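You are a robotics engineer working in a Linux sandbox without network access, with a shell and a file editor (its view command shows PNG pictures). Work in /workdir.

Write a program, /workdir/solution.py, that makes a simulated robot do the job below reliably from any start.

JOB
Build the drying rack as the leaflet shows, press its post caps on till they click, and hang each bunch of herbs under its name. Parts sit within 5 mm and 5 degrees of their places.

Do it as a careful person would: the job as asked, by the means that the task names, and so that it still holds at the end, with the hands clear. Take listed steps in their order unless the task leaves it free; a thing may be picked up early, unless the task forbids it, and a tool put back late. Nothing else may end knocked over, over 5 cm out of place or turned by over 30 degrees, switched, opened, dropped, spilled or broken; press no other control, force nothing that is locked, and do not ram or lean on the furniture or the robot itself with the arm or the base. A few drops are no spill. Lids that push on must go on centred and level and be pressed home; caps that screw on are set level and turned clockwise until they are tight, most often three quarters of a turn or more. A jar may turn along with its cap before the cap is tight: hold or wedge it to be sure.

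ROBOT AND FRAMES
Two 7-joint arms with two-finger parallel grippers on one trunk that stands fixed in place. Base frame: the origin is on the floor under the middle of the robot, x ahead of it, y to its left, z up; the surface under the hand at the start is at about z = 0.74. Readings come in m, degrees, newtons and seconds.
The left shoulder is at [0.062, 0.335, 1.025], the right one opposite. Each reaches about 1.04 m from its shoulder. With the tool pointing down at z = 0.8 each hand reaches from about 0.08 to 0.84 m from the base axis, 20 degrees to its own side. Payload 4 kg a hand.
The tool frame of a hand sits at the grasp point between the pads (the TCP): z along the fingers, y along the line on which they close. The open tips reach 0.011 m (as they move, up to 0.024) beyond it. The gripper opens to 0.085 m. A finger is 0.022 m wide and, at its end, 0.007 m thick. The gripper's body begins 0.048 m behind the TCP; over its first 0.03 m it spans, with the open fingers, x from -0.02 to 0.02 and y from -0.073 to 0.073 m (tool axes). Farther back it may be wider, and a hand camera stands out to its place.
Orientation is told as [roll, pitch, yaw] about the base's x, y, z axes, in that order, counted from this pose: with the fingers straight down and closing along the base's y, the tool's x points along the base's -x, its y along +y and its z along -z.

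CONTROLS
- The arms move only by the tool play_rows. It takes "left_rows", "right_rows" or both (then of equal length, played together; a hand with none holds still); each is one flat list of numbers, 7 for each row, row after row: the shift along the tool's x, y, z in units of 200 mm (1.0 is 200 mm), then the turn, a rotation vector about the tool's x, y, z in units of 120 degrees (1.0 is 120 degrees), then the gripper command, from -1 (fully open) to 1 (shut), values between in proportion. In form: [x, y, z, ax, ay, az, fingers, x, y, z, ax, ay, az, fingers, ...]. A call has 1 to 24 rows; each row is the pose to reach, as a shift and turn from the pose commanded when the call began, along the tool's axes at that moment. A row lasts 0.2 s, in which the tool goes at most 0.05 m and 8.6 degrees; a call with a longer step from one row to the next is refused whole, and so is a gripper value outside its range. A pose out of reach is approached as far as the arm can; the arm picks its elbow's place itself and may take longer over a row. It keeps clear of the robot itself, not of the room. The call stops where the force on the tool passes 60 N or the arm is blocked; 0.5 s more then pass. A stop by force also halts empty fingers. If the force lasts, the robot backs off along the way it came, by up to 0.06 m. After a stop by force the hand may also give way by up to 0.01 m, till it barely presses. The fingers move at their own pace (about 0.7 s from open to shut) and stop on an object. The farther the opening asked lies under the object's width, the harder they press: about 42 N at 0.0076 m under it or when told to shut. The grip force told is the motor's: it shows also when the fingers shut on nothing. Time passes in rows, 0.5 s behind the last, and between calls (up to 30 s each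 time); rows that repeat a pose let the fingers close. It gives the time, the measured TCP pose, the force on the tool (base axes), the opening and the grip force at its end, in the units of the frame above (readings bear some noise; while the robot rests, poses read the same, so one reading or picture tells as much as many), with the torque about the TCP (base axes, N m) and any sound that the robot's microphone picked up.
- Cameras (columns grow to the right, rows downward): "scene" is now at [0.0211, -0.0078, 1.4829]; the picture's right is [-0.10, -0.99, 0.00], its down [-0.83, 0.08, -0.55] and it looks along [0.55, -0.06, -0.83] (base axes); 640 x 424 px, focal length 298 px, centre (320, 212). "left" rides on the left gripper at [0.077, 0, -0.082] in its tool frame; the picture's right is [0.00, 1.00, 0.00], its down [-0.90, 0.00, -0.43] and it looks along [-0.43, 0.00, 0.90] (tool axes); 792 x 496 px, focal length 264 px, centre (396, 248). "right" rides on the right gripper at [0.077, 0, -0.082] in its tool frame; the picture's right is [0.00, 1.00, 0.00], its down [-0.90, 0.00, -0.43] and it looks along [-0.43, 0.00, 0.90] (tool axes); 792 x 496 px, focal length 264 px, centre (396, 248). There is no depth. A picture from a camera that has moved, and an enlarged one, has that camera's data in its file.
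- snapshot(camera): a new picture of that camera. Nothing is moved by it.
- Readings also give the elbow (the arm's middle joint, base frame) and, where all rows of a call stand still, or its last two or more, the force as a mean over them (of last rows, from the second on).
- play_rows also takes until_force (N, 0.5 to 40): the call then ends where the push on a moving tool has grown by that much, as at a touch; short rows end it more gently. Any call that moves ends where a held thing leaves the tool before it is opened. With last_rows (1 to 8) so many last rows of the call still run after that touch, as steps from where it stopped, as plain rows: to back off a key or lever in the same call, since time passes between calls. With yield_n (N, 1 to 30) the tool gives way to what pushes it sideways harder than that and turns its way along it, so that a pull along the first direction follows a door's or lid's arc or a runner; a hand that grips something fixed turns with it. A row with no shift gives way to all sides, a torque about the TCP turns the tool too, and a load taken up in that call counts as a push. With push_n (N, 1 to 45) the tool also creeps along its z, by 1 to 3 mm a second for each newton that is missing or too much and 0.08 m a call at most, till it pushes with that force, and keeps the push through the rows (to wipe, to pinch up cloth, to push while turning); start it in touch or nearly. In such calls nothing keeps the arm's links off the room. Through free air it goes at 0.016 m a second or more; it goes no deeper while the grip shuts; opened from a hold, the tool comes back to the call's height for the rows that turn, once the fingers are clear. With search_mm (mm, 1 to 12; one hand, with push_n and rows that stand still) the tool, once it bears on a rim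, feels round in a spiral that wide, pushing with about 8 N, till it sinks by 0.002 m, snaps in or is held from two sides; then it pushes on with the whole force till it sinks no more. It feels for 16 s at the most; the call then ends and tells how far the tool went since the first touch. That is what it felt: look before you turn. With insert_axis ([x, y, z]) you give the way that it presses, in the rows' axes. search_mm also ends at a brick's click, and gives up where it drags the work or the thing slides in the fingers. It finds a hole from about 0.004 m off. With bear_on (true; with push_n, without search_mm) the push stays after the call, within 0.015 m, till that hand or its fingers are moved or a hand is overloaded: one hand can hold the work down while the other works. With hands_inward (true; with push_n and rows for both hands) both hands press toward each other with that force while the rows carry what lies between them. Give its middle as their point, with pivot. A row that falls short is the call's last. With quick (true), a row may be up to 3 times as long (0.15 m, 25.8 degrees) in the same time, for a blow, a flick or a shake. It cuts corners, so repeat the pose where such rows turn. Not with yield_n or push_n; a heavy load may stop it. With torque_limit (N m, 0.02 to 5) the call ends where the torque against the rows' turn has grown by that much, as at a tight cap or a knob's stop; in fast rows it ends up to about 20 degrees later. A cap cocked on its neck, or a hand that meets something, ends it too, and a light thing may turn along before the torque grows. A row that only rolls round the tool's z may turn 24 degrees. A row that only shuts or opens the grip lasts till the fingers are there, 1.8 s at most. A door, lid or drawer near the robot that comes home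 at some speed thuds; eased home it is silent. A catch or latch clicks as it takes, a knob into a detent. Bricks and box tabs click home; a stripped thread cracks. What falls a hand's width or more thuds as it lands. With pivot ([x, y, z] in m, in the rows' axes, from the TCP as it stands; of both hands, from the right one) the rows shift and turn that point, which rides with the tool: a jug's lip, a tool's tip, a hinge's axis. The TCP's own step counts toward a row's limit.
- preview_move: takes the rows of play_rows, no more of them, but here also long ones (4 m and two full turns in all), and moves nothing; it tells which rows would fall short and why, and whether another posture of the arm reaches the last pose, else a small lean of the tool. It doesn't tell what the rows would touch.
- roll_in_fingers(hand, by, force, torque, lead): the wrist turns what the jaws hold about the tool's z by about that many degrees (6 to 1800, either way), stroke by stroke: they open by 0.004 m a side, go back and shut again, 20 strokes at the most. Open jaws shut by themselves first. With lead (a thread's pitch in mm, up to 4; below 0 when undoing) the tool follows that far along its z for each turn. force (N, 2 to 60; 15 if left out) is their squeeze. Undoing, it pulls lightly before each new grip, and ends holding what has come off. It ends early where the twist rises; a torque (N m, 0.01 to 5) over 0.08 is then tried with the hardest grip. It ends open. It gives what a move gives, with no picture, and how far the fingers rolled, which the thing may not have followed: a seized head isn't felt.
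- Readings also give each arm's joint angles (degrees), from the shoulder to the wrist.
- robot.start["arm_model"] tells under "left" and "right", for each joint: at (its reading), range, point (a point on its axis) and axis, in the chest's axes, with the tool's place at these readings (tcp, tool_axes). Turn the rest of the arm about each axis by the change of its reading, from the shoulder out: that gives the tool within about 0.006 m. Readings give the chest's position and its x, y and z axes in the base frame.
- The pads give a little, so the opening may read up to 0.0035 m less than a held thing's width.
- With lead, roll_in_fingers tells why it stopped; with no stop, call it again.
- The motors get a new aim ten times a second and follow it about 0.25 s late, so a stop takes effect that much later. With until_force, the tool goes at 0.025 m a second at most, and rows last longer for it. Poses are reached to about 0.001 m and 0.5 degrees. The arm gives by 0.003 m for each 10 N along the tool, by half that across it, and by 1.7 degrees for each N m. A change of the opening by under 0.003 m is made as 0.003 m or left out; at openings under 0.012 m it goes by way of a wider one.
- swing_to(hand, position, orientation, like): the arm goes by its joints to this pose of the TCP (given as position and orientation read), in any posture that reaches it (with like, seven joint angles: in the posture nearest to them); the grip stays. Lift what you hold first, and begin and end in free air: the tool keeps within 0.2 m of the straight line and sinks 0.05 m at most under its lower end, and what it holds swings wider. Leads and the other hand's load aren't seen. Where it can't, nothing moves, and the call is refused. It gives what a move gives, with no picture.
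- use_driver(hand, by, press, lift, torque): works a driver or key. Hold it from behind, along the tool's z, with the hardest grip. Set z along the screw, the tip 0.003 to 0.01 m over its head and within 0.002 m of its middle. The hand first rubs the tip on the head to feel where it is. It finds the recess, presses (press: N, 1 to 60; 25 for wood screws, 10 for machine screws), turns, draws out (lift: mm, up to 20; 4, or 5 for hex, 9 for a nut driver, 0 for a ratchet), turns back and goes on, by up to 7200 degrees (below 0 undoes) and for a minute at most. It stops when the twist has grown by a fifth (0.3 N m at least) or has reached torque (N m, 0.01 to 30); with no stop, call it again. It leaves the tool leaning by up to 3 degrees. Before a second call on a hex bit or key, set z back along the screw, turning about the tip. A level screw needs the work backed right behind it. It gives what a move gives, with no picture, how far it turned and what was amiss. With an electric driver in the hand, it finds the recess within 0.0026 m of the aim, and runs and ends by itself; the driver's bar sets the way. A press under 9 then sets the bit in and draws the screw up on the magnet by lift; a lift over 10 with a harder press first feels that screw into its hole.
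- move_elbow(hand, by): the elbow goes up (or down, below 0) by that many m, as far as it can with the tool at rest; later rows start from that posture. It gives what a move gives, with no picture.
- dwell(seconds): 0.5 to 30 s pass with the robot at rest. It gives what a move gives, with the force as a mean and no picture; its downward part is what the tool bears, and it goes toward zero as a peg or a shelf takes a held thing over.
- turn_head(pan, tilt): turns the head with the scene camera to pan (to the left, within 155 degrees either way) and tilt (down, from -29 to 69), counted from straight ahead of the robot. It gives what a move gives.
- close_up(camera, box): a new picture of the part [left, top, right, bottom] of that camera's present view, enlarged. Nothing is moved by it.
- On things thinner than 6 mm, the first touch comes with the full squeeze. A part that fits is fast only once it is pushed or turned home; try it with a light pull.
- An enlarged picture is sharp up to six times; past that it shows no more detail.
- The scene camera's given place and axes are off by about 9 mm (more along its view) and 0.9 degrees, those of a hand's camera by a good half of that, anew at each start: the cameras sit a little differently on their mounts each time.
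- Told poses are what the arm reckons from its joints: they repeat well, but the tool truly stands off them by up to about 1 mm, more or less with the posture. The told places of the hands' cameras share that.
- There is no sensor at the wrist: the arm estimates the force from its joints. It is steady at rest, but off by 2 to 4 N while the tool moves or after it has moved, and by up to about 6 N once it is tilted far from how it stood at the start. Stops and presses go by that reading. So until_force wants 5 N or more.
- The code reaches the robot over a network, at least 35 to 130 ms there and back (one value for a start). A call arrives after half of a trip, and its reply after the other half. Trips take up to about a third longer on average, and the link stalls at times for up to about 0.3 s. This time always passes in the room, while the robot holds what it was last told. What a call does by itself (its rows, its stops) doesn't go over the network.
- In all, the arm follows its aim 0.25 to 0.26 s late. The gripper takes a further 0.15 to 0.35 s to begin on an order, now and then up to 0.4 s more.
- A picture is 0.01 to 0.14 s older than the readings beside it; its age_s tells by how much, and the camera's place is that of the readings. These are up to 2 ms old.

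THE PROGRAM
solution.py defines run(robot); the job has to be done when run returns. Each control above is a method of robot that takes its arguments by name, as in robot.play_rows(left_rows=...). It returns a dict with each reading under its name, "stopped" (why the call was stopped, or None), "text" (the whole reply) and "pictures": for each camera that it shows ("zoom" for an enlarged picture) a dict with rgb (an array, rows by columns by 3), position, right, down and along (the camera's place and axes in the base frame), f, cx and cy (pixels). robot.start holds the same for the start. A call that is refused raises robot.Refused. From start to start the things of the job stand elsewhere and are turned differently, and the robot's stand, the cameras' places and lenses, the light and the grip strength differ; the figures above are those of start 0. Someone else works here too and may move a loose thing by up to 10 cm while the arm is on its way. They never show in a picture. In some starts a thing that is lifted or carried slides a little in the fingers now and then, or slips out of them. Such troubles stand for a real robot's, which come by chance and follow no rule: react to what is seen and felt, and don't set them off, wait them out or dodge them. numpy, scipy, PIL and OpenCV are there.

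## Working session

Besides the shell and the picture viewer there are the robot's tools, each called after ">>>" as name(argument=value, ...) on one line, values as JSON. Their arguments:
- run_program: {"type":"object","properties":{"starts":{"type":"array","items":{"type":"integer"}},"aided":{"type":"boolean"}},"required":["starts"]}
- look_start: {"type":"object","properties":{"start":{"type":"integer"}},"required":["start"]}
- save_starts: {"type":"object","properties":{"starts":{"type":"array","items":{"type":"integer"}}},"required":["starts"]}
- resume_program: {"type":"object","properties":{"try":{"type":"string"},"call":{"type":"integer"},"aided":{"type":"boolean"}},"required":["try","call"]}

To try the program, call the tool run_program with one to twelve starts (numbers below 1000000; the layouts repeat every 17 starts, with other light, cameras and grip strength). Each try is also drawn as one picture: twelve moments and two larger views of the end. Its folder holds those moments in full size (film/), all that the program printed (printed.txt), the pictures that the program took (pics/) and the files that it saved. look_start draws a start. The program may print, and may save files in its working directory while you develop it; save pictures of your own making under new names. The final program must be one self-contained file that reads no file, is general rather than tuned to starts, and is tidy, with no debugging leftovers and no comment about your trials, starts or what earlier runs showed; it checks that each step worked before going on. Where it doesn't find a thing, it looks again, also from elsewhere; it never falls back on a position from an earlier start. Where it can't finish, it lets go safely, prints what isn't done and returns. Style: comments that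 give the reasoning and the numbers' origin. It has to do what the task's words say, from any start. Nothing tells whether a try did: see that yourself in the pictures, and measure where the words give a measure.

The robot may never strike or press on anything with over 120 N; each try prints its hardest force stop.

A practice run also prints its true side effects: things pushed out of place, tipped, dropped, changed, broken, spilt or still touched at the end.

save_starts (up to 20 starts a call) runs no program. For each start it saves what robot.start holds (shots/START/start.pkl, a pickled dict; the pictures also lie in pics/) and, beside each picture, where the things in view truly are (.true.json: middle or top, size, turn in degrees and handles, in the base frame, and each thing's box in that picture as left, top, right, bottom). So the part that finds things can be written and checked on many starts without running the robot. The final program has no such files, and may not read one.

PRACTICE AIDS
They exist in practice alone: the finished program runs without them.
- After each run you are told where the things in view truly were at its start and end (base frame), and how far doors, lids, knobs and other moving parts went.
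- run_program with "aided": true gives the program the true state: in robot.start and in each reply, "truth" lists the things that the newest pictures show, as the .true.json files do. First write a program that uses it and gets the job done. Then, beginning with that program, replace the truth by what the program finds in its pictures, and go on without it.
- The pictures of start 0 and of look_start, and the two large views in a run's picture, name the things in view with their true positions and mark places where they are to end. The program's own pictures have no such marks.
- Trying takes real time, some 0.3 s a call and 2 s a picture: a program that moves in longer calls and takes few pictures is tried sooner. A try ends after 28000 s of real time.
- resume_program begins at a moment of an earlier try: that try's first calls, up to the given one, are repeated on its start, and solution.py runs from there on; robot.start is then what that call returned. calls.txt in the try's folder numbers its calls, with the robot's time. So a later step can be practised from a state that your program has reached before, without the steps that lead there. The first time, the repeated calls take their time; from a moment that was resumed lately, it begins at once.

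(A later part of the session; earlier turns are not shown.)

```bash
cd /workdir; cat src/80_build.py; cat dev/tail.py
```

```text
# ---------------------------------------------------------------- building

class Builder(Handler):
    """Does the leaflet's steps."""

    def __init__(self, robot):
        super().__init__(robot)
        self.rack = Rack(self.bench)

    def set_aside(self, part, site=None, keep_off=False):
        seats = self.rack.seats_for(part)
        self.lay_aside(part, self.rack.ways_in(seats[0], site), self.rack.seats.index(seats[-1]), keep_off)

    def free_both(self):
        for hand in self.hands:
            if hand.load:
                self.set_aside(hand.load)

    # ---- the base

    def find_front(self):
        """Looks for the pale lettering on the long side of the base that faces the robot more."""
        base = self.rack.base
        if base.T[:3, 1] @ base.middle < 0:
            base.T = base.T @ turn(Z, 180)
        for _ in range(2):
            camera = self.visit(apply(base.T, (0, -0.055, 0.009)), [base.T[:3, 1] - steep * Z for steep in (1, 1.7, 2.5)], 0.2)
            if camera:
                x, z = np.meshgrid(np.arange(-45, 45, 0.5), np.arange(4, 15, 0.5))
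                points = apply(base.T, np.column_stack([x.ravel(), np.full(x.size, -55), z.ravel()]) * MM)
                light = colours([camera.look(points)], points, self.bench.shapes([base]))[:, 0]
                if np.isfinite(light).mean() > 0.4:
                    contrast = np.ptp(np.nanpercentile(light, (30, 95)))
                    note("lettering", contrast)  # dev
                    base.T, base.checked = base.T @ turn(Z, 0 if contrast > 0.4 else 180), True
                    return
            base.T = base.T @ turn(Z, 180)
        raise Trouble("neither long side of the base can be seen")

    def place_base(self):
        """Slides the base to where both arms can build on it, with its front to the robot."""
        shoulders = [hand.chain.shoulder for hand in self.hands]
        for _ in range(12):
            base = self.rack.base
            if not base.checked:
                self.find_front()
            if unfitness(*base.T[:2, 3], heading(base.T[:, 0]), shoulders, 0) == 0:
                return self.rack.stands_at(base.T)
            path = slide_path(self.bench, base, shoulders)
            swept = np.any([self.bench.plan.outline(BASE, T, 2 * MM) for T in straight(path, 0.01, 3)], axis=0)
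            in_way = [p for p in self.bench.resting([base]) if (self.bench.covered([p], 0) & swept).any()]
            note("path", len(path), path[-1][:2, 3], heading(path[-1][:, 0]), [p.kind.name for p in in_way])  # dev
            if in_way:
                self.clear_away(min(in_way, key=lambda p: p.kind is RAIL), path[-1], swept)
            else:
                self.slide(base, path)
        raise Trouble("the base does not get to its place")

    def clear_away(self, part, site, swept):
        """Takes a part out of the base's way. The long rail seldom has a place to go before the
        posts are off the table, so one hand keeps it till then."""
        self.rack.reserve(site)
        if part.kind is not RAIL:
            return self.set_aside(part, site, swept)
        grasps = self.grasps(part, part.T, self.hands[:1]) or self.grasps(part, part.T, self.hands[1:])
        if not grasps:
            raise Trouble("no hand can take the rail")
        self.take(part, grasps[0])

    def slide(self, base, path):
        """Draws the base along as much of the path as one grip allows. It is too heavy to be
        lifted by one end."""
        for share in (1, 0.7, 0.45, 0.25):
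            stretch = [shift(z=1 * MM) @ T for T in path[:max(2, round(share * len(path)))]]
            grasps = self.grasps(base, base.T, self.free_hands(), slide=stretch)
            if grasps:
                break
        else:
            if len(self.free_hands()) == 2:
                raise Trouble("no hand can slide the base")
            return self.free_both()
        hand, planned = grasps[0].hand, base.T
        self.take(base, grasps[0], [T @ inv(grasps[0].grip) for T in stretch])
        try:
            if apart(planned, base.T)[0] < 5 * MM:
                hand.follow([T @ inv(hand.grip) for T in stretch + [shift(z=-1 * MM) @ stretch[-1]]], 0.008, 2.0)
        finally:
            hand.let_go()
        base.tried.clear()
        self.find_rack()

    def find_rack(self):
        """Looks at the rack from before and above."""
        target = apply(self.rack.T, (0, 0, 0.08 if self.rack.built() else 0))
        out = unit(target * (1, 1, 0))
        for slopes_down in ((1.0, 1.7, 0.6), (3.0, 0.4)):
            camera = self.visit(target, [out - steep * Z for steep in slopes_down], 0.33)
            if camera and self.rack.find(camera.look()):
                return
        if not self.rack.built():
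            self.bench.lose(self.rack.base)
        raise Trouble("the rack can't be found")

    def make_room(self):
        """Moves the parts that no hand could get at once the rack stands beside them."""
        for part in self.bench.resting([self.rack.base]):
            if not self.grasps(part, part.T, self.hands, later=self.rack.seats.index(self.rack.seats_for(part)[-1]), enough=1):
                self.set_aside(part)

    # ---- building a part in

    def watch(self, fitting):
        """Brings the other hand's camera to a side view of the joint, if that hand is free and
        can get there. A held part slips in the plane of the pads, which is best seen face on;
        30 degrees off that, the holes show too."""
        hand, seat = fitting.hand, fitting.seat
        steps = hand.chain.trace(hand.q, straight(fitting.course() + [fitting.tool(0) @ shift(z=-0.07)]))[0][:, 0]
        obstacles = self.bench.obstacles(balls=hand.balls(steps[::2]).reshape(-1, 4))
        joints = apply(self.rack.T, seat.joints - 5 * MM * seat.way)
        holder = placed(hand_balls(hand.width), fitting.tool(seat.depth))[0]
        options = []
        for azimuth, steep in itertools.product(range(0, 360, 15), (0.2, 0.5, 0.9)):
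            direction = unit(turn(Z, azimuth)[:3, 0] - steep * Z)
            eye = joints.mean(0) - 0.27 * direction
            covered = behind(holder, joints, eye).any() or any(
                hidden(shape.boxes, apply(inv(T), joints), apply(inv(T), eye)).any() for shape, T in self.bench.shapes())
            if not covered and direction @ fitting.way > 0.1:
                off = np.degrees(np.arccos(abs(direction @ hand.tool[:3, 1])))
                options.append((direction, ((off - 30) / 20) ** 2))
        if not hand.other.load and options:
            fitting.watcher = self.point_camera(self.viewpoints(hand.other, joints.mean(0), options, 0.27, obstacles))
        note("watch", len(options), fitting.watcher and (inv(self.rack.T) @ fitting.watcher.place())[:3, 2])  # dev

    def build_in(self, fitting):
        hand, seat = fitting.hand, fitting.seat
        self.travel(hand, fitting.course())
        self.watch(fitting)
        for _ in range(4):
            try:
                home = fitting.insert()
            except Trouble:
                if not hand.emptied:
                    fitting.withdraw()
                raise
            if home:
                break
            fitting.withdraw()
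        else:
            raise Trouble(f"{seat.name} won't go home")
        fitting.release()
        if not fitting.holds():
            self.bench.lose(fitting.part)
            raise Trouble(f"{seat.name} did not stay in its place")
        fitting.part.seat = seat
        self.rack.stands_at(self.rack.T)

    def fill(self, seat):
        """Takes the next step towards filling a seat: builds in a part that is held for it, or
        takes the handiest one, or first lays one where it can be taken the right way."""
        for hand in self.hands:
            if hand.load and seat in self.rack.seats_for(hand.load):
                fitting = min((Fitting(self.rack, hand, seat, turned) for turned in seat.turns), key=Fitting.ease)
                hand.load.fittings += 1
                if hand.load.fittings <= 2 and np.isfinite(fitting.ease()):
                    return self.build_in(fitting)
                return self.set_aside(hand.load)
        if seat.kind is not POST:
            self.free_both()
        parts = [p for p in self.bench.resting() if not p.seat and seat in self.rack.seats_for(p)]
        options = [(grasp, part) for part in parts
                   for grasp in self.grasps(part, part.T, self.free_hands(), self.rack.ways_in(seat), True)[:1]]
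        grasp, part = min(options, key=lambda option: option[0].cost, default=(None, parts[0]))
        if grasp and len(part.tried) < 3:
            note("fill", seat.name, grasp.hand.name, grasp.cost, part.middle)  # dev
            self.take(part, grasp)
        elif len(self.free_hands()) < 2:
            self.free_both()
        else:
            self.set_aside(part)

    def advance(self):
        """Does whatever comes next, going by how things stand."""
        for hand in self.hands:
            if hand.emptied:
                part, hand.load = hand.load, None
                part.T = hand.tool @ hand.grip
                self.bench.lose(part)
        if not self.surveyed:
            self.survey()
        self.recover()
        if not self.rack.built() and not any(hand.load and hand.load.kind is POST for hand in self.hands):
            self.place_base()
            self.make_room()
        try:
            self.fill(self.rack.open_seats()[0])
        except Astray:
            self.find_rack()
            raise

    def inspect(self):
        """Looks the finished rack over from the front."""
        target, back = apply(self.rack.T, (0, 0, 0.16)), self.rack.T[:3, 1]
        camera = self.visit(target, [back - steep * Z for steep in (0.4, 0.7, 0.2)], 0.3)
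        if camera:
            view = camera.look(apply(self.rack.T, list(itertools.product((-0.17, 0.17), (-0.06, 0.06), (0, 0.3)))))
            self.rack.find(view)
            guesses = []
            for part in self.rack.built():
                guess = part.seat.guess(part.T)
                fit([guess], [view], self.bench.shapes([part]))
                guesses.append(guess)
                note("inspect", part.seat.name, guess.share, guess.score, untwist(inv(part.T) @ guess.T) / spread(1, 1))  # dev
            show([view], guesses)  # dev

    def work(self):
        """Fills the seats one by one. After a mishap the next step starts from what is then seen."""
        steps, mishap = Counter(), None
        while self.rack.open_seats():
            checkpoint(self)  # dev
            steps[self.rack.open_seats()[0]] += 1
            if max(steps.values()) > 16:  # a seat takes two steps if all goes well
                raise Trouble(mishap or "the parts can't be taken the right way round")
            try:
                self.advance()
                if not self.rack.open_seats():
                    self.inspect()
            except Trouble as trouble:
                note("TROUBLE", trouble)  # dev
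                mishap = str(trouble)

    def stand_down(self):
        """Lays down whatever the hands hold, and takes them clear of the rack."""
        for hand in self.hands:
            with suppress(Trouble):
                if hand.load:
                    self.lay_aside(hand.load, ([],), 0)
            with suppress(Trouble):
                if hand.load:  # no free place is in reach, so it goes down where it is
                    hand.feel((self.bench.level - hand.tool[2, 3]) * Z, 6, 4 * MM)
                    hand.let_go()
        for hand in self.hands + self.hands[:1]:  # the first may have to wait for the second
            with suppress(Trouble):
                self.park(hand)


def run(robot):
    builder = Builder(robot)
    try:
        builder.work()
        print("The rack is built and the herbs are hung.")
    except Trouble as trouble:
        print(f"Gave up: {trouble}. Not done: " + ", ".join(seat.name for seat in builder.rack.open_seats()) + ".")
    builder.stand_down()
import time as _tm, traceback as _tb, json as _js
np.set_printoptions(suppress=True,precision=2,linewidth=200)
_L=[]; _S={'t':0,'pics':0,'base':0}; _F=open('notes.txt','w')
def note(*a):
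    print(f'[{len(_L)+_S["base"]} {_S["t"]:.0f}s]',*[round(float(x),2) if isinstance(x,(float,np.floating)) else x for x in a],file=_F,flush=True)
    if a[0]=='TROUBLE':
        _S['troubles']=_S.get('troubles',0)+1
        if _S['troubles']>_CFG.get('troubles',5): raise _Stop()
class _Stop(Exception): pass
def checkpoint(b):
    n=len(_L)+_S['base']; dump_state(b,f'state_{n}.pkl'); note('CHECKPOINT',len(b.rack.built()))
    if _CFG.get('stop') is not None and len(b.rack.built())>=_CFG['stop'] and b.bench.reserved: raise _Stop()
def _light(r):
    r=dict(r); r['pictures']={k:{a:b for a,b in p.items() if a!='rgb'} for k,p in r.get('pictures',{}).items()}; return r
class _Proxy:
    def __init__(s,robot): s._r=robot; s.start=robot.start; s.Refused=robot.Refused
    def __getattr__(s,name):
        def f(**kw):
            try: r=getattr(s._r,name)(**kw)
            except s.Refused as e:
                _L.append((name,kw,dict(refused=str(e)))); note('REFUSED',e); raise
            _S['t']=r.get('time',_S['t']); _S['pics']+=bool(r.get('pictures'))
            _L.append((name,kw,_light(r)))
            odd=[l for l in r.get('text','').split('\n') if not l.startswith(('left_','right_','time','chest','head pan','left joints','right joints','taken','stopped in row')) and 'cx and cy' not in l] if 'time' in r else []
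            if r.get('stopped') and 'as much as was asked' not in str(r['stopped']): odd.append(str(r['stopped']))
            if odd: note('REPLY',' | '.join(odd)[:300])
            return r
        return f
_run=run
def run(robot):
    t0=_tm.time(); c0=_tm.process_time(); P=_Proxy(robot)
    try:
        if _CFG.get('resume'):
            b=load_state(_CFG['resume'],P); _S['base']=int(_CFG['resume'].split('_')[-1][:-4]); b.work(); b.stand_down()
        else: _run(P)
    except _Stop: pass
    except Exception: print(_tb.format_exc()[-150:]); note(_tb.format_exc())
    finally:
        _pk.dump((_light(robot.start),_L),open('log.pkl','wb'))
        print('real',round(_tm.time()-t0),'cpu',round(_tm.process_time()-c0),'calls',len(_L),_S)
def _overlay(v,items,others=()):
    im=np.clip(255*(v.smooth[:,:,::-1]/255)**0.8,0,255).astype(np.uint8).copy()
    for s,T,keep in items:
        e=Edges(v,s,T,1.5*MM,[o[:2] for o in items if o[1] is not T]+list(others),keep)
        if not len(e.uv): continue
        p,w=e.nearest(0*e.step,0.35*MM)
        for uv,ww in zip(e.uv,w): cv2.circle(im,tuple(int(round(c*16)) for c in uv),16,(0,255,0) if ww>.25 else (0,0,255),-1,cv2.LINE_AA,4)
    return im
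def show(views,guesses,others=(),watcher=None,eye=None):
    t=_tm.process_time(); ims=[]
    for v in views:
        v=copy.copy(v)
        if v.camera is watcher: v.T=v.T@eye.T
        ims.append(_overlay(v,[(g.shape,g.T,g.keep) for g in guesses],others))
    cv2.imwrite(f'fit_{len(_L)+_S["base"]:04d}.jpg',np.hstack(ims),[cv2.IMWRITE_JPEG_QUALITY,88])
```

```bash
cd /workdir; cat src/50_hand.py src/45_clear.py
```

```text
# ---------------------------------------------------------------- the robot

DOWN = turn(Y, 180)  # the tool at orientation [0, 0, 0]
OPEN = 0.085


class Trouble(Exception):
    """A step did not go as planned."""


class NoWay(Trouble):
    """An arm can't get where it should."""


class Body:
    """The robot with its latest readings."""

    def __init__(self, robot):
        self.robot, self.reading, self.clicked = robot, robot.start, False
        self.hands = [Hand(self, "left"), Hand(self, "right")]
        self.scene = Camera(self, "scene")

    def call(self, control, **arguments):
        try:
            reply = getattr(self.robot, control)(**arguments)
        except self.robot.Refused as refusal:
            raise NoWay(f"{control} was refused ({refusal})") from refusal
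        if "time" in reply:  # a picture comes without readings
            self.reading = reply
            self.clicked |= "click" in reply["text"].lower()
            for hand in self.hands:
                hand.tool = hand.read_tool()
        return reply


class Camera:
    """A camera on a hand or on the head, with the correction of its told place."""

    def __init__(self, body, name, hand=None):
        self.body, self.name, self.hand = body, name, hand
        self.mount = np.eye(4)
        self.table = None  # the bare table's colour in this camera
        self.first = View(self, body.robot.start["pictures"][name])
        self.told = inv(self.carrier()) @ self.first.T

    def carrier(self):
        return self.hand.tool if self.hand else np.eye(4)

    @property
    def on_tool(self):
        return self.told @ self.mount

    def place(self):
        return self.carrier() @ self.on_tool

    def correct(self, change, views):
        self.mount = self.mount @ change
        for view in views:
            if view.camera is self:
                view.T = view.T @ change

    def look(self, points=None):
        """A new view: the whole picture, or as enlarged as will still show the points."""
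        whole, box = self.first.size, None
        if points is not None:
            uv = np.clip(self.first.project(points, self.place())[0], 0, whole)
            size = whole * max((np.ptp(uv, axis=0) / whole).max() * 1.1, 1 / 6)  # sharp up to six times
            if size[0] < 0.8 * whole[0]:
                corner = np.clip((uv.min(0) + uv.max(0) - size) / 2, 0, whole - size)
                box = [int(v) for v in np.r_[corner, corner + size]]
        reply = self.body.call("close_up", camera=self.name, box=box) if box else self.body.call("snapshot", camera=self.name)
        picture = reply["pictures"]["zoom" if box else self.name]
        if self.hand:  # the arm may have settled since its last reading
            self.hand.tool = camera_pose(picture) @ inv(self.told)
        else:
            self.told = camera_pose(picture)
        return View(self, picture, self.mount, self.blocked())

    def blocked(self):
        """A test for what the robot hides from this camera as it stands now."""
        balls = np.vstack([h.limbs(h.q)[0] if h is self.hand else h.balls(h.q, False)[0] for h in self.body.hands])
        if not self.hand:
            return lambda points, eye: behind(balls, points, eye)
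        into, fingers = inv(self.hand.tool), finger_boxes(self.hand.width)
        return lambda points, eye: behind(balls, points, eye) | hidden(fingers, apply(into, points), apply(into, eye))


class Hand:
    """One arm with its gripper. load is the part it holds, grip that part's pose in the tool
    frame, and gripped the opening that was read on it."""

    def __init__(self, body, name):
        self.body, self.name = body, name
        start = body.reading
        self.chain = Chain(start["arm_model"][name], pose(start["chest position"], np.array(start["chest axes"]).T))
        self.side = np.sign(self.chain.shoulder[1])
        self.opening, self.load, self.grip, self.gripped = OPEN, None, None, 0.0
        self.tool = self.read_tool()
        self.camera = Camera(body, name, self)
        # Its parking places beside the shoulder, near and far, and the room that it takes at the far one.
        self.parks = [shift(x, y * self.side, z) @ turn(Z, 180 + yaw * self.side) @ DOWN
                      for x, y, z, yaw in ((0.32, 0.52, 1.08, 45), (0.1, 0.72, 1.12, 80))]
        self.parked = Obstacles([], self.balls(self.chain.postures(self.parks[1])[0])[0])

    def read(self, what):
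        return np.array(self.body.reading[f"{self.name}_{what}"])

    def read_tool(self):
        R = Rotation.from_euler("xyz", self.read("orientation"), degrees=True).as_matrix()
        return pose(self.read("position"), R) @ DOWN

    @property
    def q(self):
        return self.read("joint angles")

    @property
    def width(self):
        return float(self.read("width"))

    @property
    def emptied(self):
        """Whether its load has slipped out, so that the fingers have closed further."""
        return self.load is not None and self.width < self.gripped - 3.5 * MM

    @property
    def other(self):
        return self.body.hands[self is self.body.hands[0]]

    def limbs(self, q):
        """Upper arm and forearm as balls, for each posture."""
        shoulder, elbow, wrist = self.chain.forward(q)[1][:, [1, 3, 5]].transpose(1, 0, 2)
        centres = [a + t * (b - a) for a, b, count in ((shoulder, elbow, 6), (elbow, wrist, 5))
                   for t in np.arange(1, count + 1) / count]
        return np.concatenate([np.stack(centres, axis=1), np.full((len(elbow), len(centres), 1), 0.062)], axis=2)

    def balls(self, q, loaded=True):
        """The whole arm as balls, with what it holds, for each posture."""
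        balls = hand_balls(self.width if self.load else max(self.width, self.opening))
        if self.load and loaded:
            balls = np.vstack([balls, placed(self.load.kind.balls, self.grip)[0]])
        return np.concatenate([self.limbs(q), placed(balls, self.chain.forward(q)[0])], axis=1)

    # ---- moves along a given way

    def play(self, poses, **options):
        """One call's rows through these poses of the TCP. Returns why it stopped, or None."""
        moves = [untwist(inv(self.tool) @ T) for T in poses]
        rows = [[*(x[:3] / 0.2), *(np.degrees(x[3:]) / 120), 1 - 2 * self.opening / OPEN] for x in moves]
        stopped = self.body.call("play_rows", **{f"{self.name}_rows": np.ravel(rows).tolist()}, **options)["stopped"]
        if self.emptied:
            raise Trouble(f"the {self.load.kind.name} slipped out of the {self.name} hand")
        return stopped

    def follow(self, poses, step=0.045, degrees=8.0):
        """Goes through poses in free air, by at most these steps a row."""
        for rows in paced([self.tool] + list(poses), step, degrees):
            stopped = self.play(rows)
            if stopped or stride(self.tool, rows[-1], 0.01, 3) > 1:
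                raise Trouble(f"the {self.name} arm fell short of its way ({stopped})")

    def go(self, T, step=0.025):
        self.follow([T], step, 6.0)

    def hone(self, T, point=(0, 0, 0), tolerance=0.25 * MM):
        """Goes to T, and corrects until the readings put a point of the tool frame where it
        belongs. The wrist has 0.6 degrees of play, so a smaller turn is made up for by a shift."""
        for _ in range(4):
            error = apply(T, point) - apply(self.tool, point)
            if apart(self.tool, T)[1] > 0.7:
                self.go(T, 0.01)
            elif np.linalg.norm(error) > tolerance:
                self.go(pose(error) @ self.tool, 0.01)

    def feel(self, move, force, step=1.5 * MM):
        """Creeps by move, or until the push grows by force. Tells whether it met something. A stop
        takes 0.25 s, so at 1.5 mm a row the arm (0.3 mm per N) presses some 6 N harder."""
        poses = straight([self.tool, pose(move) @ self.tool], step, 2)[1:]
        return any(self.play(poses[i:i + 24], until_force=force) for i in range(0, len(poses), 24))

    def fingers(self, opening):
        """Opens or shuts the fingers; a single row lasts till they are there."""
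        self.opening = float(np.clip(opening, 0, OPEN))
        self.play([self.tool])

    def let_go(self):
        """Opens the fingers by 5 mm a side and draws the hand back along them."""
        part, self.load = self.load, None
        part.T = self.tool @ self.grip
        self.fingers(self.gripped + 0.01)
        self.go(self.tool @ shift(z=-0.07), 0.015)

    # ---- moves by a way of its own

    def ways(self, poses, obstacles):
        """Postures at the first pose from which straight moves reach the others, with their strains."""
        q = self.chain.postures(poses[0])[:10] if self.chain.stretch(poses) < 1 else []
        return self.usable(q, poses, obstacles) if len(q) else (np.zeros((0, 7)), np.zeros(0))

    def ease(self, poses, obstacles):
        """What it costs the arm to get to the first pose and on to the others; infinite if it can't."""
        goals, strains = self.ways(poses, obstacles)
        return np.min(strains + np.linalg.norm(goals - self.q, axis=1) / 150, initial=np.inf)

    def usable(self, q, poses, obstacles):
        steps, strain = self.chain.trace(q, straight(poses))
        clear = obstacles.gap(self.limbs(steps.reshape(-1, 7))).reshape(len(steps), -1).min(0) > 0.005
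        clear &= self.other.parked.gap(self.balls(steps[0], False)) > 0.025
        strain = strain + (steps[0, :, 5] < 0)  # to bend the wrist the other way takes a swing
        good = clear & np.isfinite(strain)
        return np.atleast_2d(q)[good], strain[good]

    def route(self, goal, obstacles):
        """Postures that lead clear of the obstacles to the goal when joined by even turns of the
        joints, or None. They are picked from postures above both ends and nearer the robot."""
        ends = np.array([self.q, goal])
        mixed = ends[0] + np.array([0, 0, 0.3, 0.5, 0.7, 1, 1])[:, None] * (ends[1] - ends[0])
        seeds, targets = [], []
        for q, T in zip(mixed[1:-1], self.chain.forward(mixed[1:-1])[0]):
            for back, out, up in itertools.product((0, 0.1, 0.2), (0, 0.15), (0, 0.07, 0.15, 0.25, 0.35)):
                seeds.append(q)
                targets.append(shift(-back, out * self.side, up) @ T)
        vias, arrived = self.chain.solve(np.array(targets), seeds)
        gaps = obstacles.gap(self.balls(ends))
        vias = vias[arrived & np.isfinite(self.chain.strain(vias)) & (obstacles.gap(self.balls(vias)) > 0.03)]
        nodes = np.vstack([ends, vias])
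        places = self.chain.forward(nodes)[0][:, :3, 3]
        lengths = cdist(nodes, nodes) + 200 * cdist(places, places) + 15  # degrees; a corner costs 15
        checked = set()
        for _ in range(150):
            before = dijkstra(lengths, indices=0, return_predecessors=True)[1]
            chain = [1]
            while before[chain[-1]] >= 0:
                chain.append(before[chain[-1]])
            if chain[-1] != 0:
                return None
            for a, b in zip(chain, chain[1:]):
                if (a, b) not in checked:
                    path = joint_path(nodes[[a, b]])
                    # 25 mm all along, but no more near an end than that end has itself.
                    near = cdist(self.chain.forward(path)[0][:, :3, 3], places[:2])
                    if (obstacles.gap(self.balls(path)) < np.minimum(0.025, (gaps - 2 * MM + near / 4).min(1))).any():
                        lengths[a, b] = lengths[b, a] = np.inf
                        break
                    checked.add((a, b))
            else:
                return nodes[chain[::-1]]
        return None

    def travel(self, poses, obstacles):
        """Goes round the obstacles to the first pose, in a posture fit for straight moves to the others."""
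        goals, strains = self.ways(poses, obstacles)
        order = np.argsort(strains + np.linalg.norm(goals - self.q, axis=1) / 150)[:3]
        routes = [nodes for nodes in (self.route(goals[i], obstacles) for i in order[:2]) if nodes is not None]
        if not routes:
            raise NoWay(f"the {self.name} arm finds no way")
        for nodes in routes:
            tools = list(self.chain.forward(joint_path(nodes))[0][1:-1]) + poses[:1]
            # Rows leave the elbow to the arm; they will do if it then arrives as fit as planned.
            steps, strain = self.chain.trace(self.q, tools)
            then = self.usable(steps[-1], poses, obstacles)[1]
            clear = obstacles.gap(self.limbs(steps[:, 0])).min() > 0.005
            if np.isfinite(strain[0]) and clear and len(then) and then[0] < strains[order[0]] + 0.8:
                note("rows", self.name, len(nodes), "to", steps[-1, 0], "strain", then[0], strains[order[0]])  # dev
                return self.follow(tools)
        note("swing", self.name, len(routes[0]), self.q, "to", routes[0][-1], strains[order[0]])  # dev
        for q in routes[0][1:]:
            self.swing(q)
        self.go(poses[0])

    def swing(self, goal):
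        """Turns the joints evenly to a posture, by up to 70 degrees at a time and by less where
        that is refused. It doesn't stop with the wrist straight, where a pose leaves the posture open."""
        stops = [q for q in joint_path(np.array([self.q, goal]), 10)[1:-1] if abs(q[5]) > 12] + [goal]
        count = len(stops)
        while stops:
            count = min(count, max(1, sum(np.abs(q - self.q).max() <= 70 for q in stops)))
            T = self.chain.forward(stops[count - 1])[0][0] @ DOWN
            angles = Rotation.from_matrix(T[:3, :3]).as_euler("xyz", degrees=True)
            try:
                self.body.call("swing_to", hand=self.name, position=T[:3, 3].tolist(), orientation=angles.tolist(),
                               like=stops[count - 1].tolist())
            except NoWay:
                if count == 1:
                    raise
                count //= 2
            else:
                stops, count = stops[count:], len(stops)


def joint_path(nodes, step=4):
    """Postures at most step degrees apart along even turns from node to node."""
    parts = [np.linspace(a, b, int(np.abs(b - a).max() / step) + 2)[1:] for a, b in zip(nodes, nodes[1:])]
    return np.vstack([nodes[:1]] + parts)


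# ---------------------------------------------------------------- keeping clear

def hand_balls(opening):
    """A gripper with its camera and wrist as balls (x, y, z, radius) in the tool frame."""
    y, z = opening / 2 / MM, tip_reach(opening) / MM
    balls = [(0, 0, -92, 42), (0, 0, -130, 47), (0, 0, -175, 50), (0, 0, -220, 50), (0, 0, -265, 52),
             (77, 0, -90, 24), (50, 0, -112, 26), (-45, 0, -100, 22)]
    for s in (-1, 1):
        balls += [(x, s * (y + 3.8), z - back, 3.8) for x in (-7.2, 0, 7.2) for back in (3.8, 13, 22, 31)]
        balls += [(0, s * (y + 14), z - 47, 14), (60, s * 25, -155, 33), (0, s * 22, -68, 22)]
        balls += [(x, s * (0.6 * y + 34), -62, 15) for x in (-6, 6)]
    return np.array(balls) * MM


def placed(balls, poses):
    """Balls given in a frame, for each of that frame's poses."""
    poses = np.reshape(poses, (-1, 4, 4))
    centres = balls[:, :3] @ poses[:, :3, :3].transpose(0, 2, 1) + poses[:, None, :3, 3]
    return np.concatenate([centres, np.broadcast_to(balls[:, 3:], centres.shape[:2] + (1,))], axis=2)


def behind(balls, points, eye):
    """Which points the balls hide from eye."""
    far, near = np.linalg.norm(points - eye, axis=1), np.linalg.norm(balls[:, :3] - eye, axis=1)
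    cone = np.sqrt(np.maximum(0, 1 - (balls[:, 3] / near) ** 2)).astype(np.float32)
    cosines = unit(points - eye).astype(np.float32) @ unit(balls[:, :3] - eye).T.astype(np.float32)
    return ((cosines > cone) & (far[:, None] > near)).any(1)


class Obstacles:
    """What a hand must keep clear of: things as (boxes, pose), and balls."""

    FAR = 0.04  # wider gaps are not told apart

    def __init__(self, things, balls):
        boxes = [(apply(T, box.mean(0)), T[:3, :3], np.ptp(box, axis=0) / 2, 0) for some, T in things for box in some]
        boxes += [(ball[:3], np.eye(3), np.zeros(3), ball[3]) for ball in balls]
        self.centres, self.axes, self.halves, self.radii = map(np.array, zip(*boxes))
        self.sizes = np.linalg.norm(self.halves, axis=1) + self.radii

    def gap(self, balls):
        """The least gap for each set of balls (sets, balls, 4)."""
        flat = balls.reshape(-1, 4)
        b, o = np.nonzero(cdist(flat[:, :3], self.centres) < flat[:, 3:] + self.sizes + self.FAR)
        local = np.einsum("ni,nij->nj", flat[b, :3] - self.centres[o], self.axes[o])
        gaps = np.linalg.norm(np.maximum(np.abs(local) - self.halves[o], 0), axis=1) - flat[b, 3] - self.radii[o]
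        least = np.full(len(balls), self.FAR)
        np.minimum.at(least, b // balls.shape[1], gaps)
        return least
```

```bash
cd /workdir; cat src/60_bench.py src/75_site.py
```

```text
# ---------------------------------------------------------------- the table and what lies on it

# The robot's own trunk with its deck, and the mast that carries its head.
TRUNK = np.array([[(-0.2, -0.42, 0), (0.13, 0.42, 0.89)], [(-0.1, -0.08, 0), (0.08, 0.08, 1.6)]])
LEAFLET_HEIGHT = 0.26


class Part:
    """One part of the kit at the pose T. Once it is built in, seat is its pose in the rack's frame."""

    def __init__(self, kind, T):
        self.kind, self.T, self.seat = kind, T, None
        self.colour = None    # of a bunch's flowers, or of each of the rail's labels
        self.tried = []       # the hands and grips by which it has been taken where it lies
        self.fittings = 0     # how often it has been offered to the rack in its present grip
        self.checked = False  # for the base: whether its front has been told from its back

    @property
    def middle(self):
        return apply(self.T, self.kind.middle)


class Bench:
    """What is known of the table and the parts."""

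    def __init__(self, body):
        self.body, self.parts, self.level = body, [], TABLE
        self.plan = self.top = None  # a grid over the table, and the cells where its top is open
        self.reserved = []           # the room that each seat of the rack will take, as (boxes, pose)
        self.furniture = TRUNK
        self.last_seen = None        # where the part lost last had been

    def lose(self, part):
        self.parts.remove(part)
        self.last_seen = part.middle

    def of(self, kind):
        return [p for p in self.parts if p.kind is kind]

    def resting(self, without=()):
        held = [hand.load for hand in self.body.hands]
        return [p for p in self.parts if p not in held and p not in without]

    def shapes(self, without=()):
        return [(p.kind.shape, p.T) for p in self.resting(without)]

    def obstacles(self, without=(), arm=None, balls=(), later=0):
        """The furniture and the parts, with an arm or other balls if given, and with the first
        seats of the rack as if they were filled."""
        things = [(p.kind.bulk, p.T) for p in self.resting(without)] + [(self.furniture, np.eye(4))]
        return Obstacles(things + self.reserved[:later], arm.balls(arm.q)[0] if arm else balls)

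    def covered(self, parts, margin):
        mask = np.zeros(self.plan.shape, bool)
        for part in parts:
            mask |= self.plan.outline(part.kind, part.T, margin)
        return mask

    def bare(self, views, plan):
        """The cells in wide stretches (50 cm2) of bare table."""
        mask = colours(views, plan.points(self.level), of="things").reshape(plan.shape) < 0.3
        patches = label(binary_opening(mask, iterations=2))[0]
        mask = (patches > 0) & (np.bincount(patches.ravel())[patches] * plan.cell ** 2 > 0.005)
        if not mask.any():
            raise Trouble("no table is in view")
        return mask

    def sketch(self, view):
        """Takes the table's corners from a view of the head camera. Until the parts are known,
        all that lies on it counts as 50 mm high, and its back as taken by the leaflet."""
        plan = Plan((0.15, -1.0), (1.4, 1.0), 5 * MM)
        lo, hi = np.percentile(plan.point(np.argwhere(self.bare([view], plan))), (0.3, 99.7), axis=0)
        self.plan = Plan(lo - 0.04, hi + 0.04, 3 * MM)
        self.furniture = np.vstack([TRUNK, [[(lo[0], -2, 0), (2, 2, self.level + 0.05)], [(hi[0], -2, 0), (2, 2, 2)],
                                            [(lo[0] + 0.4, -2, 0), (2, (lo[1] + hi[1]) / 2, self.level + LEAFLET_HEIGHT)]]])
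        return lo, hi

    def furnish(self, views):
        """Takes the open table top from the hands' views. Whatever ends it at the back, leaflet
        or wall, becomes a row of upright boxes."""
        plan = self.plan
        seen = self.bare(views, plan) | self.covered(self.parts, 5 * MM)
        taken = binary_opening(hull(seen) & ~seen, np.ones((15, 15)))  # patches over 45 mm wide
        self.top = hull(seen) & (np.cumsum(taken, axis=0) == 0)
        ends = np.where(self.top, np.arange(plan.shape[0])[:, None], 0).max(0)
        depth = self.top.sum(0)
        inside = np.flatnonzero(depth > 0.3 / plan.cell)
        # The finger tips have to come close to the table, so its box ends 8 mm lower.
        boxes = [[(plan.point(np.argwhere(self.top).min(0))[0], -2, 0), (2, 2, self.level - 8 * MM)],
                 [(plan.point((ends.max(), 0))[0], -2, 0), (2, 2, 2)]]
        for strip in np.array_split(inside, 24):
            (x, y0, _), (_, y1, _) = plan.point([(ends[strip].min(), strip[0]), (0, strip[-1] + 1)])
            boxes.append([(x, y0, self.level), (x + 0.3, y1, self.level + LEAFLET_HEIGHT)])
        boxes[2][0] = (boxes[2][0][0], -2, self.level)  # the next table has a leaflet too
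        self.furniture = np.vstack([TRUNK, boxes])

    def things(self, views):
        """A map of how surely something lies on each cell, apart from the rack."""
        standing = [(p.kind.shape, p.T) for p in self.resting() if p.seat is not None]
        things = colours(views, self.plan.points(self.level + 0.01), standing, "things").reshape(self.plan.shape)
        return np.where(self.top, np.nan_to_num(things, nan=0.3), np.nan).astype(np.float32)

    def missing(self):
        return [kind for kind in KINDS if len(self.of(kind)) < kind.count]

    def search(self, views, tumbled=False):
        """Looks in these views for the parts that are missing; tumbled ones may lie on any side."""
        things = self.things(views)
        for kind in self.missing():
            things[self.covered(self.resting(), 4 * MM)] = 0.3
            rests = kind.rests if tumbled else kind.rests[:1]
            for T in spot(kind, rests, views, self.plan, things, self.level, self.shapes(), kind.count - len(self.of(kind))):
                part = Part(kind, T)
                part.colour = flowers(T, views) if kind is BUNCH else labels(T, views) if kind is RAIL else None
                self.parts.append(part)

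    def calibrate(self, views, parts, mm):
        """Fits parts and cameras together. A hand's camera may only turn about its TCP, since it is
        already set on the pads."""
        cameras = {v.camera: Guess(None, np.eye(4), spread(0.3, 0.25), inv(v.camera.on_tool)) for v in views}
        guesses = [lying(p.kind, p.T, mm, mm / 3, 1.5) for p in parts]
        fit(guesses, views, self.shapes(parts), cameras)
        for camera, guess in cameras.items():
            camera.mount = camera.mount @ guess.T
            note("camera", camera.name, untwist(camera.mount) / spread(1, 1), np.array([g.share for g in guesses]))  # dev
        for part, guess in zip(parts, guesses):
            part.T = guess.T
        self.level = np.median([apply(p.T, p.kind.corners)[:, 2].min() for p in parts])

    def take_stock(self, views):
        """Finds the kit in the hands' first views, and by it their cameras' places."""
        for camera, view in {v.camera: v for v in reversed(views)}.items():
            camera.correct(calibrate_on_pads(view, view.T @ inv(camera.on_tool), camera.hand.width), views)
        for view in views:
            tones(view)
        for camera, change in reconcile(views, self.plan.points(self.level + 8 * MM)[::3]).items():
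            camera.correct(change, views)
            note("rough", camera.name, untwist(camera.mount) / spread(1, 1))  # dev
        self.top = hull(self.bare(views, self.plan))
        things = self.things(views)
        rough = []
        for kind in (BASE, SCREEN):
            poses = [place @ kind.rests[0] for place in candidates(kind, kind.rests[0], self.plan, things, self.level, 4)]
            rough += [Part(kind, T) for T in sorted(poses, key=lambda T: -likeness(kind, T, views))[:kind.count]]
        if not rough:
            raise Trouble("no kit is in view")
        self.calibrate(views, rough, 3.0)
        self.search(views)
        self.calibrate(views, [p for p in self.parts if p.kind.length > 0.2] or rough, 1.0)

    def confirm(self, part, views):
        """Fits a lying part anew, and tells whether it is still there."""
        T, score = settle(part.kind, part.T, views, self.shapes([part]), 2.0, 1.0 if part.kind.length > 0.2 else 5.0)
        note("confirm", part.kind.name, score, untwist(inv(part.T) @ T) / spread(1, 1))  # dev
        if score > LIKELY:
            part.T = T
        return score > LIKELY


# ---------------------------------------------------------------- where the rack is built

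FACING = -90  # the heading of the rack's x when its front faces the robot


def unfitness(x, y, yaw, shoulders, margin):
    """How far a place of the base is from being fit for building, in metres; 0 if it is. With
    its fingers down a hand gets a screen over the posts up to 0.7 m from its shoulder, and with
    them level it needs 0.5 m of room before the pegs."""
    reach = np.max([np.hypot(x - s[0], y - s[1]) for s in shoulders], axis=0)
    return (np.maximum(0, reach - 0.7 + margin) + np.maximum(0, 0.5 + margin - x)
            + np.maximum(0, np.radians(np.abs(wrap(yaw - FACING)) - 15) * 0.3 + 2 * margin))


def slide_path(bench, base, shoulders):
    """Poses along which the base can slide to a fit place, over as little as may be of the other
    parts. It is the cheapest way through a lattice of places (9 mm) and headings (5 degrees)."""
    (x, y), yaw = base.T[:2, 3], heading(base.T[:, 0])
    plan, every = bench.plan, 3
    # Costs per cell covered: the rail is soon lifted, other parts are best given a wide berth.
    loose = [p for p in bench.resting([base]) if p.kind is not RAIL]
    costs = 50.0 * ~bench.top + bench.covered(loose, 4 * MM) + 0.005 * bench.covered(loose, 0.018)
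    costs += 0.002 * bench.covered(bench.resting(loose + [base]), 6 * MM)
    touch = bench.covered(loose, 4 * MM) * 1.0
    swing = wrap(FACING - yaw)
    yaws = yaw + 5 * np.arange(np.floor(min(swing, 0) / 5) - 3, np.ceil(max(swing, 0) / 5) + 4)
    start = np.rint(plan.index((x, y))).astype(int)
    rows, columns = (np.unique(np.clip(s + every * np.arange(*span), s % every, n - 1 - (n - 1 - s) % every))
                     for s, span, n in zip(start, ((-42, 10), (-24, 25)), plan.shape))
    stamps = [centred(BASE, plan.cell).outline(BASE, turn(Z, a)).astype(np.float32) for a in yaws]
    cost, touch = (np.array([cv2.filter2D(m, -1, stamp)[np.ix_(rows, columns)] for stamp in stamps]) for m in (costs, touch))
    cost += 1 + 30 * (touch > 0.5)
    nodes = np.arange(cost.size).reshape(cost.shape)
    tails, heads, lengths = [], [], []
    for step in itertools.product((-1, 0, 1), repeat=3):
        if step > (0, 0, 0):
            a, b = (nodes[tuple(slice(max(0, s * d), n + min(0, s * d)) for d, n in zip(step, nodes.shape))].ravel() for s in (1, -1))
            tails, heads = tails + [a], heads + [b]
            lengths.append(np.linalg.norm(step) * (cost.flat[a] + cost.flat[b]) / 2)
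    graph = csr_matrix((np.concatenate(lengths), (np.concatenate(tails), np.concatenate(heads))), shape=(cost.size,) * 2)
    first = nodes[np.abs(yaws - yaw).argmin(), np.searchsorted(rows, start[0]), np.searchsorted(columns, start[1])]
    total, before = dijkstra(graph, False, first, True)
    grid = np.meshgrid(yaws, x + (rows - start[0]) * plan.cell, y + (columns - start[1]) * plan.cell, indexing="ij")
    node = np.argmin(total + 5 * cost.ravel() + 1e5 * unfitness(grid[1], grid[2], grid[0], shoulders, 0.018).ravel())
    way = [node]
    while way[-1] != first:
        way.append(before[way[-1]])
    way = np.array([g.flat[way[::-1]] for g in grid]).T
    way[1:-1] = (way[:-2] + way[1:-1] + way[2:]) / 3
    return [shift(px, py, base.T[2, 3]) @ turn(Z, a) for a, px, py in way]
```

```bash
cd /workdir; cat src/70_handling.py
```

```text
# ---------------------------------------------------------------- looking about, taking and laying down

class Grasp:
    """A hand's way to take a part: grip is the part's pose in the tool frame, and opening how
    wide the fingers come down."""

    def __init__(self, hand, grip, width, opening, cost):
        self.hand, self.grip, self.width, self.opening, self.cost = hand, grip, width, opening, cost

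    def approach(self, T):
        tool = T @ inv(self.grip)
        return [tool @ shift(z=-0.08), tool]


class Handler:
    """Moves the hands about the table, and loose parts with them."""

    def __init__(self, robot):
        self.body = Body(robot)
        self.hands, self.bench, self.surveyed = self.body.hands, Bench(self.body), False

    def free_hands(self):
        return [hand for hand in self.hands if not hand.load]

    def park(self, hand, poses=()):
        """Takes a hand back beside its shoulder, or further out if the other is to pass near by."""
        T = hand.parks[any(np.linalg.norm((U - hand.parks[0])[:2, 3]) < 0.35 for U in poses)]
        if apart(hand.tool, T)[0] > 0.02:
            hand.travel([T], self.bench.obstacles(arm=hand.other))

    def travel(self, hand, poses):
        """Takes a hand to the first of some poses, with the other one out of its way."""
        try:
            self.park(hand.other, poses)
        except NoWay:
            self.park(hand)
            self.park(hand.other, poses)
        hand.travel(poses, self.bench.obstacles(arm=hand.other))

    # ---- looking

    def viewpoints(self, hand, target, directions, distance, obstacles):
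        """The best few poses from which a hand's camera looks at target along one of these
        directions, as (cost, hand, pose). Each direction comes with a cost of its own."""
        options = []
        for direction, cost in sorted(directions, key=lambda d: d[1]):
            if options and min(o[0] for o in options) < cost + 1.5:
                break
            right = unit(np.cross(direction, Z + 0.01 * X))
            eye = pose(target - distance * direction, np.array([right, np.cross(direction, right), direction]).T)
            for roll in (0, 90, 180, 270):
                # The target goes 10 degrees above the picture's middle, clear of the fingers.
                tool = eye @ turn(Z, roll) @ turn(X, -10) @ inv(hand.camera.on_tool)
                if obstacles.gap(placed(hand_balls(OPEN), tool))[0] > 0.025:
                    options.append((cost + hand.ease([tool], obstacles), hand, tool))
        return [option for option in options if np.isfinite(option[0])]

    def point_camera(self, viewpoints, alone=False):
        """Goes to the best viewpoint that a way leads to. Returns the camera, or None."""
        for _, hand, tool in sorted(viewpoints, key=lambda option: option[0])[:4]:
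            try:
                if alone:
                    self.travel(hand, [tool])
                else:
                    hand.travel([tool], self.bench.obstacles(arm=hand.other))
            except NoWay:
                continue
            if hand.width < OPEN - 0.005:
                hand.fingers(OPEN)
            return hand.camera
        return None

    def visit(self, target, directions, distance):
        """Brings a free hand's camera to look at target along one of these directions, the
        earlier the better. Returns the camera, or None if no hand can."""
        ranked = [(direction, 0.4 * rank) for rank, direction in enumerate(unit(directions))]
        return self.point_camera([option for hand in self.free_hands()
                                  for option in self.viewpoints(hand, target, ranked, distance, self.bench.obstacles())], True)

    def overlook(self, point, distance=0.33):
        """A view from above of the table about a point, or None."""
        out = unit(np.r_[point[:2], 0])
        camera = self.visit(np.r_[point[:2], self.bench.level], [lean * out - Z for lean in (0, 0.3, 0.6, 1.0)], distance)
        return camera and camera.look()

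    def survey(self):
        """Finds the table and the kit. Each hand looks twice, turned half round in between, which
        shows up how its camera sits on it."""
        bench = self.bench
        bench.parts.clear()
        self.body.call("turn_head", pan=0, tilt=50)
        lo, hi = bench.sketch(self.body.scene.look())
        views = []
        for ahead, aside, up, attitude in ((0.09, 0.28, 0.33, DOWN), (0.2, 0.25, 0.32, turn(Z, 180) @ DOWN @ turn(Y, 25))):
            for hand in self.hands[::-1]:
                place = shift(lo[0] + ahead, (lo[1] + hi[1]) / 2 + aside * hand.side, TABLE + up)
                hand.travel([place @ attitude], bench.obstacles(arm=hand.other))
                views.append(hand.camera.look())
        bench.take_stock(views)
        self.recover(views)
        bench.furnish(views)
        self.surveyed = True

    def recover(self, views=()):
        """Looks for the parts that are missing, first where one was last and then all over the table."""
        bench = self.bench
        cells = bench.plan.point(np.argwhere(bench.top))
        lo, hi = cells.min(0), cells.max(0)
        points = [lo + (hi - lo) * (u, v, 0) for u in (0.2, 0.6) for v in (0.15, 0.5, 0.85)]
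        if bench.last_seen is not None:
            points = [bench.last_seen] + sorted(points, key=lambda p: np.linalg.norm(p - bench.last_seen))
        views = list(views)
        for point in points:
            if not bench.missing():
                return
            view = self.overlook(point)
            if view:
                views.append(view)
                bench.search(views[-3:], tumbled=True)
        if bench.missing():
            raise Trouble("not found: " + ", ".join(kind.name for kind in bench.missing()))

    # ---- taking

    def grasps(self, part, T, hands, onward=([],), building=False, slide=(), later=0, enough=4):
        """The best few ways to take a part that lies at T and to carry on with it: straight on
        through the poses slide, or after a free move through any one of the lists in onward."""
        hold, options = HOLDS[part.kind], []
        obstacles = self.bench.obstacles([part], later=later)
        beyond = self.bench.obstacles([part])
        for grip, width, lean in hold.grips(T, self.bench.level):
            cost = hold.awkwardness(grip) if building else (lean / 20) ** 2 if abs(lean) <= 30 else np.inf
            if not np.isfinite(cost):
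                continue
            for slack in (6 * MM, 3 * MM):
                grasp = Grasp(None, grip, width, width + 2 * slack, 0)
                gap = obstacles.gap(placed(hand_balls(grasp.opening), straight(grasp.approach(T), 0.01))).min()
                if gap > 3 * MM:
                    break
            if gap < 1 * MM:
                continue
            cost += 2 * max(0, 1 - gap / (8 * MM)) + (slack < 6 * MM) / 2
            before = grasp.approach(T) + [U @ inv(grip) for U in slide]
            for chain in onward:
                tools = [U @ inv(grip) for U in chain]
                loaded = tools or before[1:]
                if beyond.gap(placed(hand_balls(width + 6 * MM), straight(loaded, 0.01))).min() > 1 * MM:
                    stretches = [hand.chain.stretch(before + tools) for hand in hands]
                    options += [(cost + 20 * max(0, stretch - 0.85), hand, grasp, before, tools, cost)
                                for hand, stretch in zip(hands, stretches) if stretch < 0.99]
        found, takes, failed = [], {}, part.tried if T is part.T else []
        for _, hand, grasp, before, tools, cost in sorted(options, key=lambda option: option[0]):
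            if (hand, grasp) not in takes:
                takes[hand, grasp] = hand.ways(before, obstacles)
            first, strain = takes[hand, grasp]
            if len(first):
                second, more = hand.ways(tools, beyond) if tools else (first, strain)
                total = (strain + np.linalg.norm(first - hand.q, axis=1) / 300)[:, None] + more + cdist(first, second) / 150
                if total.size:
                    # What has failed on this part before is tried last.
                    cost += sum(1.5 + 2 * (stride(grip, grasp.grip, 0.01, 5) < 1) for other, grip in failed if other is hand)
                    found.append(Grasp(hand, grasp.grip, grasp.width, grasp.opening, cost + total.min()))
            if len(found) >= enough * (1 + 2 * len(failed)):
                break
        return sorted(found, key=lambda grasp: grasp.cost)

    def check(self, hand, part):
        """Makes sure from a close picture that a part lies where it should."""
        corners = apply(part.T, part.kind.corners)
        if not self.bench.confirm(part, [hand.camera.look(np.vstack([corners - 0.015, corners + 0.015]))]):
            self.bench.lose(part)
            raise Trouble(f"the {part.kind.name} is not where it lay")

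    def take(self, part, grasp, then=None):
        """Shuts the fingers on a part, with a look before and after. then are the tool's poses
        that are to follow; by default the part is lifted."""
        hand, name = grasp.hand, part.kind.name
        part.tried.append((hand, grasp.grip))
        approach = grasp.approach(part.T)
        self.travel(hand, approach + (then or [shift(z=0.05) @ approach[-1]]))
        hand.fingers(grasp.opening)
        self.check(hand, part)
        # The grip that was planned, but level and at the right height for the part as it now lies.
        grip = min((g for g, _, _ in HOLDS[part.kind].grips(part.T, self.bench.level)), key=lambda g: stride(g, grasp.grip, 0.01, 10))
        tool = part.T @ inv(grip)
        try:
            hand.follow([tool @ shift(z=-0.045), tool @ shift(z=-0.035)], 0.02)
            if hand.feel(tool[:3, 3] - hand.tool[:3, 3], 9, 3.5 * MM):
                raise Trouble(f"the fingers met something on their way to the {name}")
            hand.hone(tool, tolerance=0.6 * MM)
            hand.fingers(grasp.width - 8 * MM)  # that far under its width gives the full squeeze
            note("took", name, hand.width / MM, float(hand.read("finger_force")), hand.read("wrist_force"))  # dev
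            if not -5 * MM < hand.width - grasp.width < 3 * MM:
                raise Trouble(f"the fingers missed the {name}")
            self.check(hand, part)
        except Trouble:
            hand.fingers(max(grasp.opening, hand.width + 6 * MM) if hand.opening < grasp.opening else grasp.opening)
            hand.go(tool @ shift(z=-0.08))
            raise
        hand.load, hand.grip, hand.gripped = part, inv(hand.tool) @ part.T, hand.width
        if then is None:
            hand.go(shift(z=0.05) @ hand.tool, 0.015)

    # ---- laying down

    def free_places(self, part, keep_off):
        """Poses in which a part can lie well clear of the others and of the cells keep_off,
        those nearest to the robot's easy reach first."""
        bench, kind = self.bench, part.kind
        taken = ~bench.top | bench.covered(bench.resting([part]), 0) | keep_off
        room = (distance_transform_edt(~taken) * bench.plan.cell).astype(np.float32)
        rest = pose(-part.middle * (1, 1, 0) - bench.level * Z) @ part.T
        places = []
        for yaw in range(0, 360, 30):
            T = turn(Z, yaw) @ rest
            least = cv2.erode(room, centred(kind, bench.plan.cell).outline(kind, T).astype(np.uint8))[::6, ::6]
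            for index in np.argwhere(least > 12 * MM):
                p = bench.plan.point(6 * index, bench.level)
                cost = np.linalg.norm((p - part.middle) * (1, 1, 0)) + abs(p[0] - 0.5) + 10 * max(0, 0.03 - least[tuple(index)])
                places.append((cost, pose(p) @ T))
        return [T for _, T in sorted(places, key=lambda place: place[0])]

    def put_down(self, hand, T):
        part = hand.load
        tool = T @ inv(hand.grip)
        self.travel(hand, [shift(z=0.05) @ tool, tool])
        hand.go(shift(z=0.015) @ tool, 0.015)
        hand.feel(-0.0155 * Z, 6)
        hand.let_go()
        part.T, part.tried, part.fittings = T, [], 0
        self.check(hand, part)

    def lay_aside(self, part, onward, later, keep_off=False):
        """Moves a part to a free place from which it can be built in by way of onward, once
        that many of the rack's seats are filled."""
        holder = next((hand for hand in self.hands if hand.load is part), None)
        obstacles, tried, best = self.bench.obstacles(), [], (np.inf, None, None)
        for T in self.free_places(part, keep_off):
            if any(stride(T, U, 0.06, 20) < 1 for U in tried):
                continue
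            tried.append(T)
            down, grasp = [shift(z=0.05) @ T, T], None
            if holder:
                tools = [U @ inv(holder.grip) for U in down]
                clear = obstacles.gap(placed(hand_balls(holder.width + 0.01), tools)).min() > 4 * MM
                cost = holder.ease(tools, obstacles) if clear else np.inf
            else:
                grasp = next(iter(self.grasps(part, part.T, self.free_hands(), [down], enough=2)), None)
                cost = grasp.cost if grasp else np.inf
            if cost < best[0]:
                again = self.grasps(part, T, self.hands, onward, True, later=later, enough=2)
                if again and cost + again[0].cost < best[0]:
                    best = cost + again[0].cost, T, grasp
            # Moves that cost about 2 each are easy ones; the longer the search, the less choosy.
            if best[0] < 4.5 + len(tried) / 15 or len(tried) > 200:
                break
        cost, T, grasp = best
        if T is not None:
            note("aside", part.kind.name, len(tried), cost, apply(T, part.kind.middle))  # dev
            if grasp:
                self.take(part, grasp)
            return self.put_down(holder or grasp.hand, T)
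        raise Trouble(f"there is no place to lay the {part.kind.name} aside")
```

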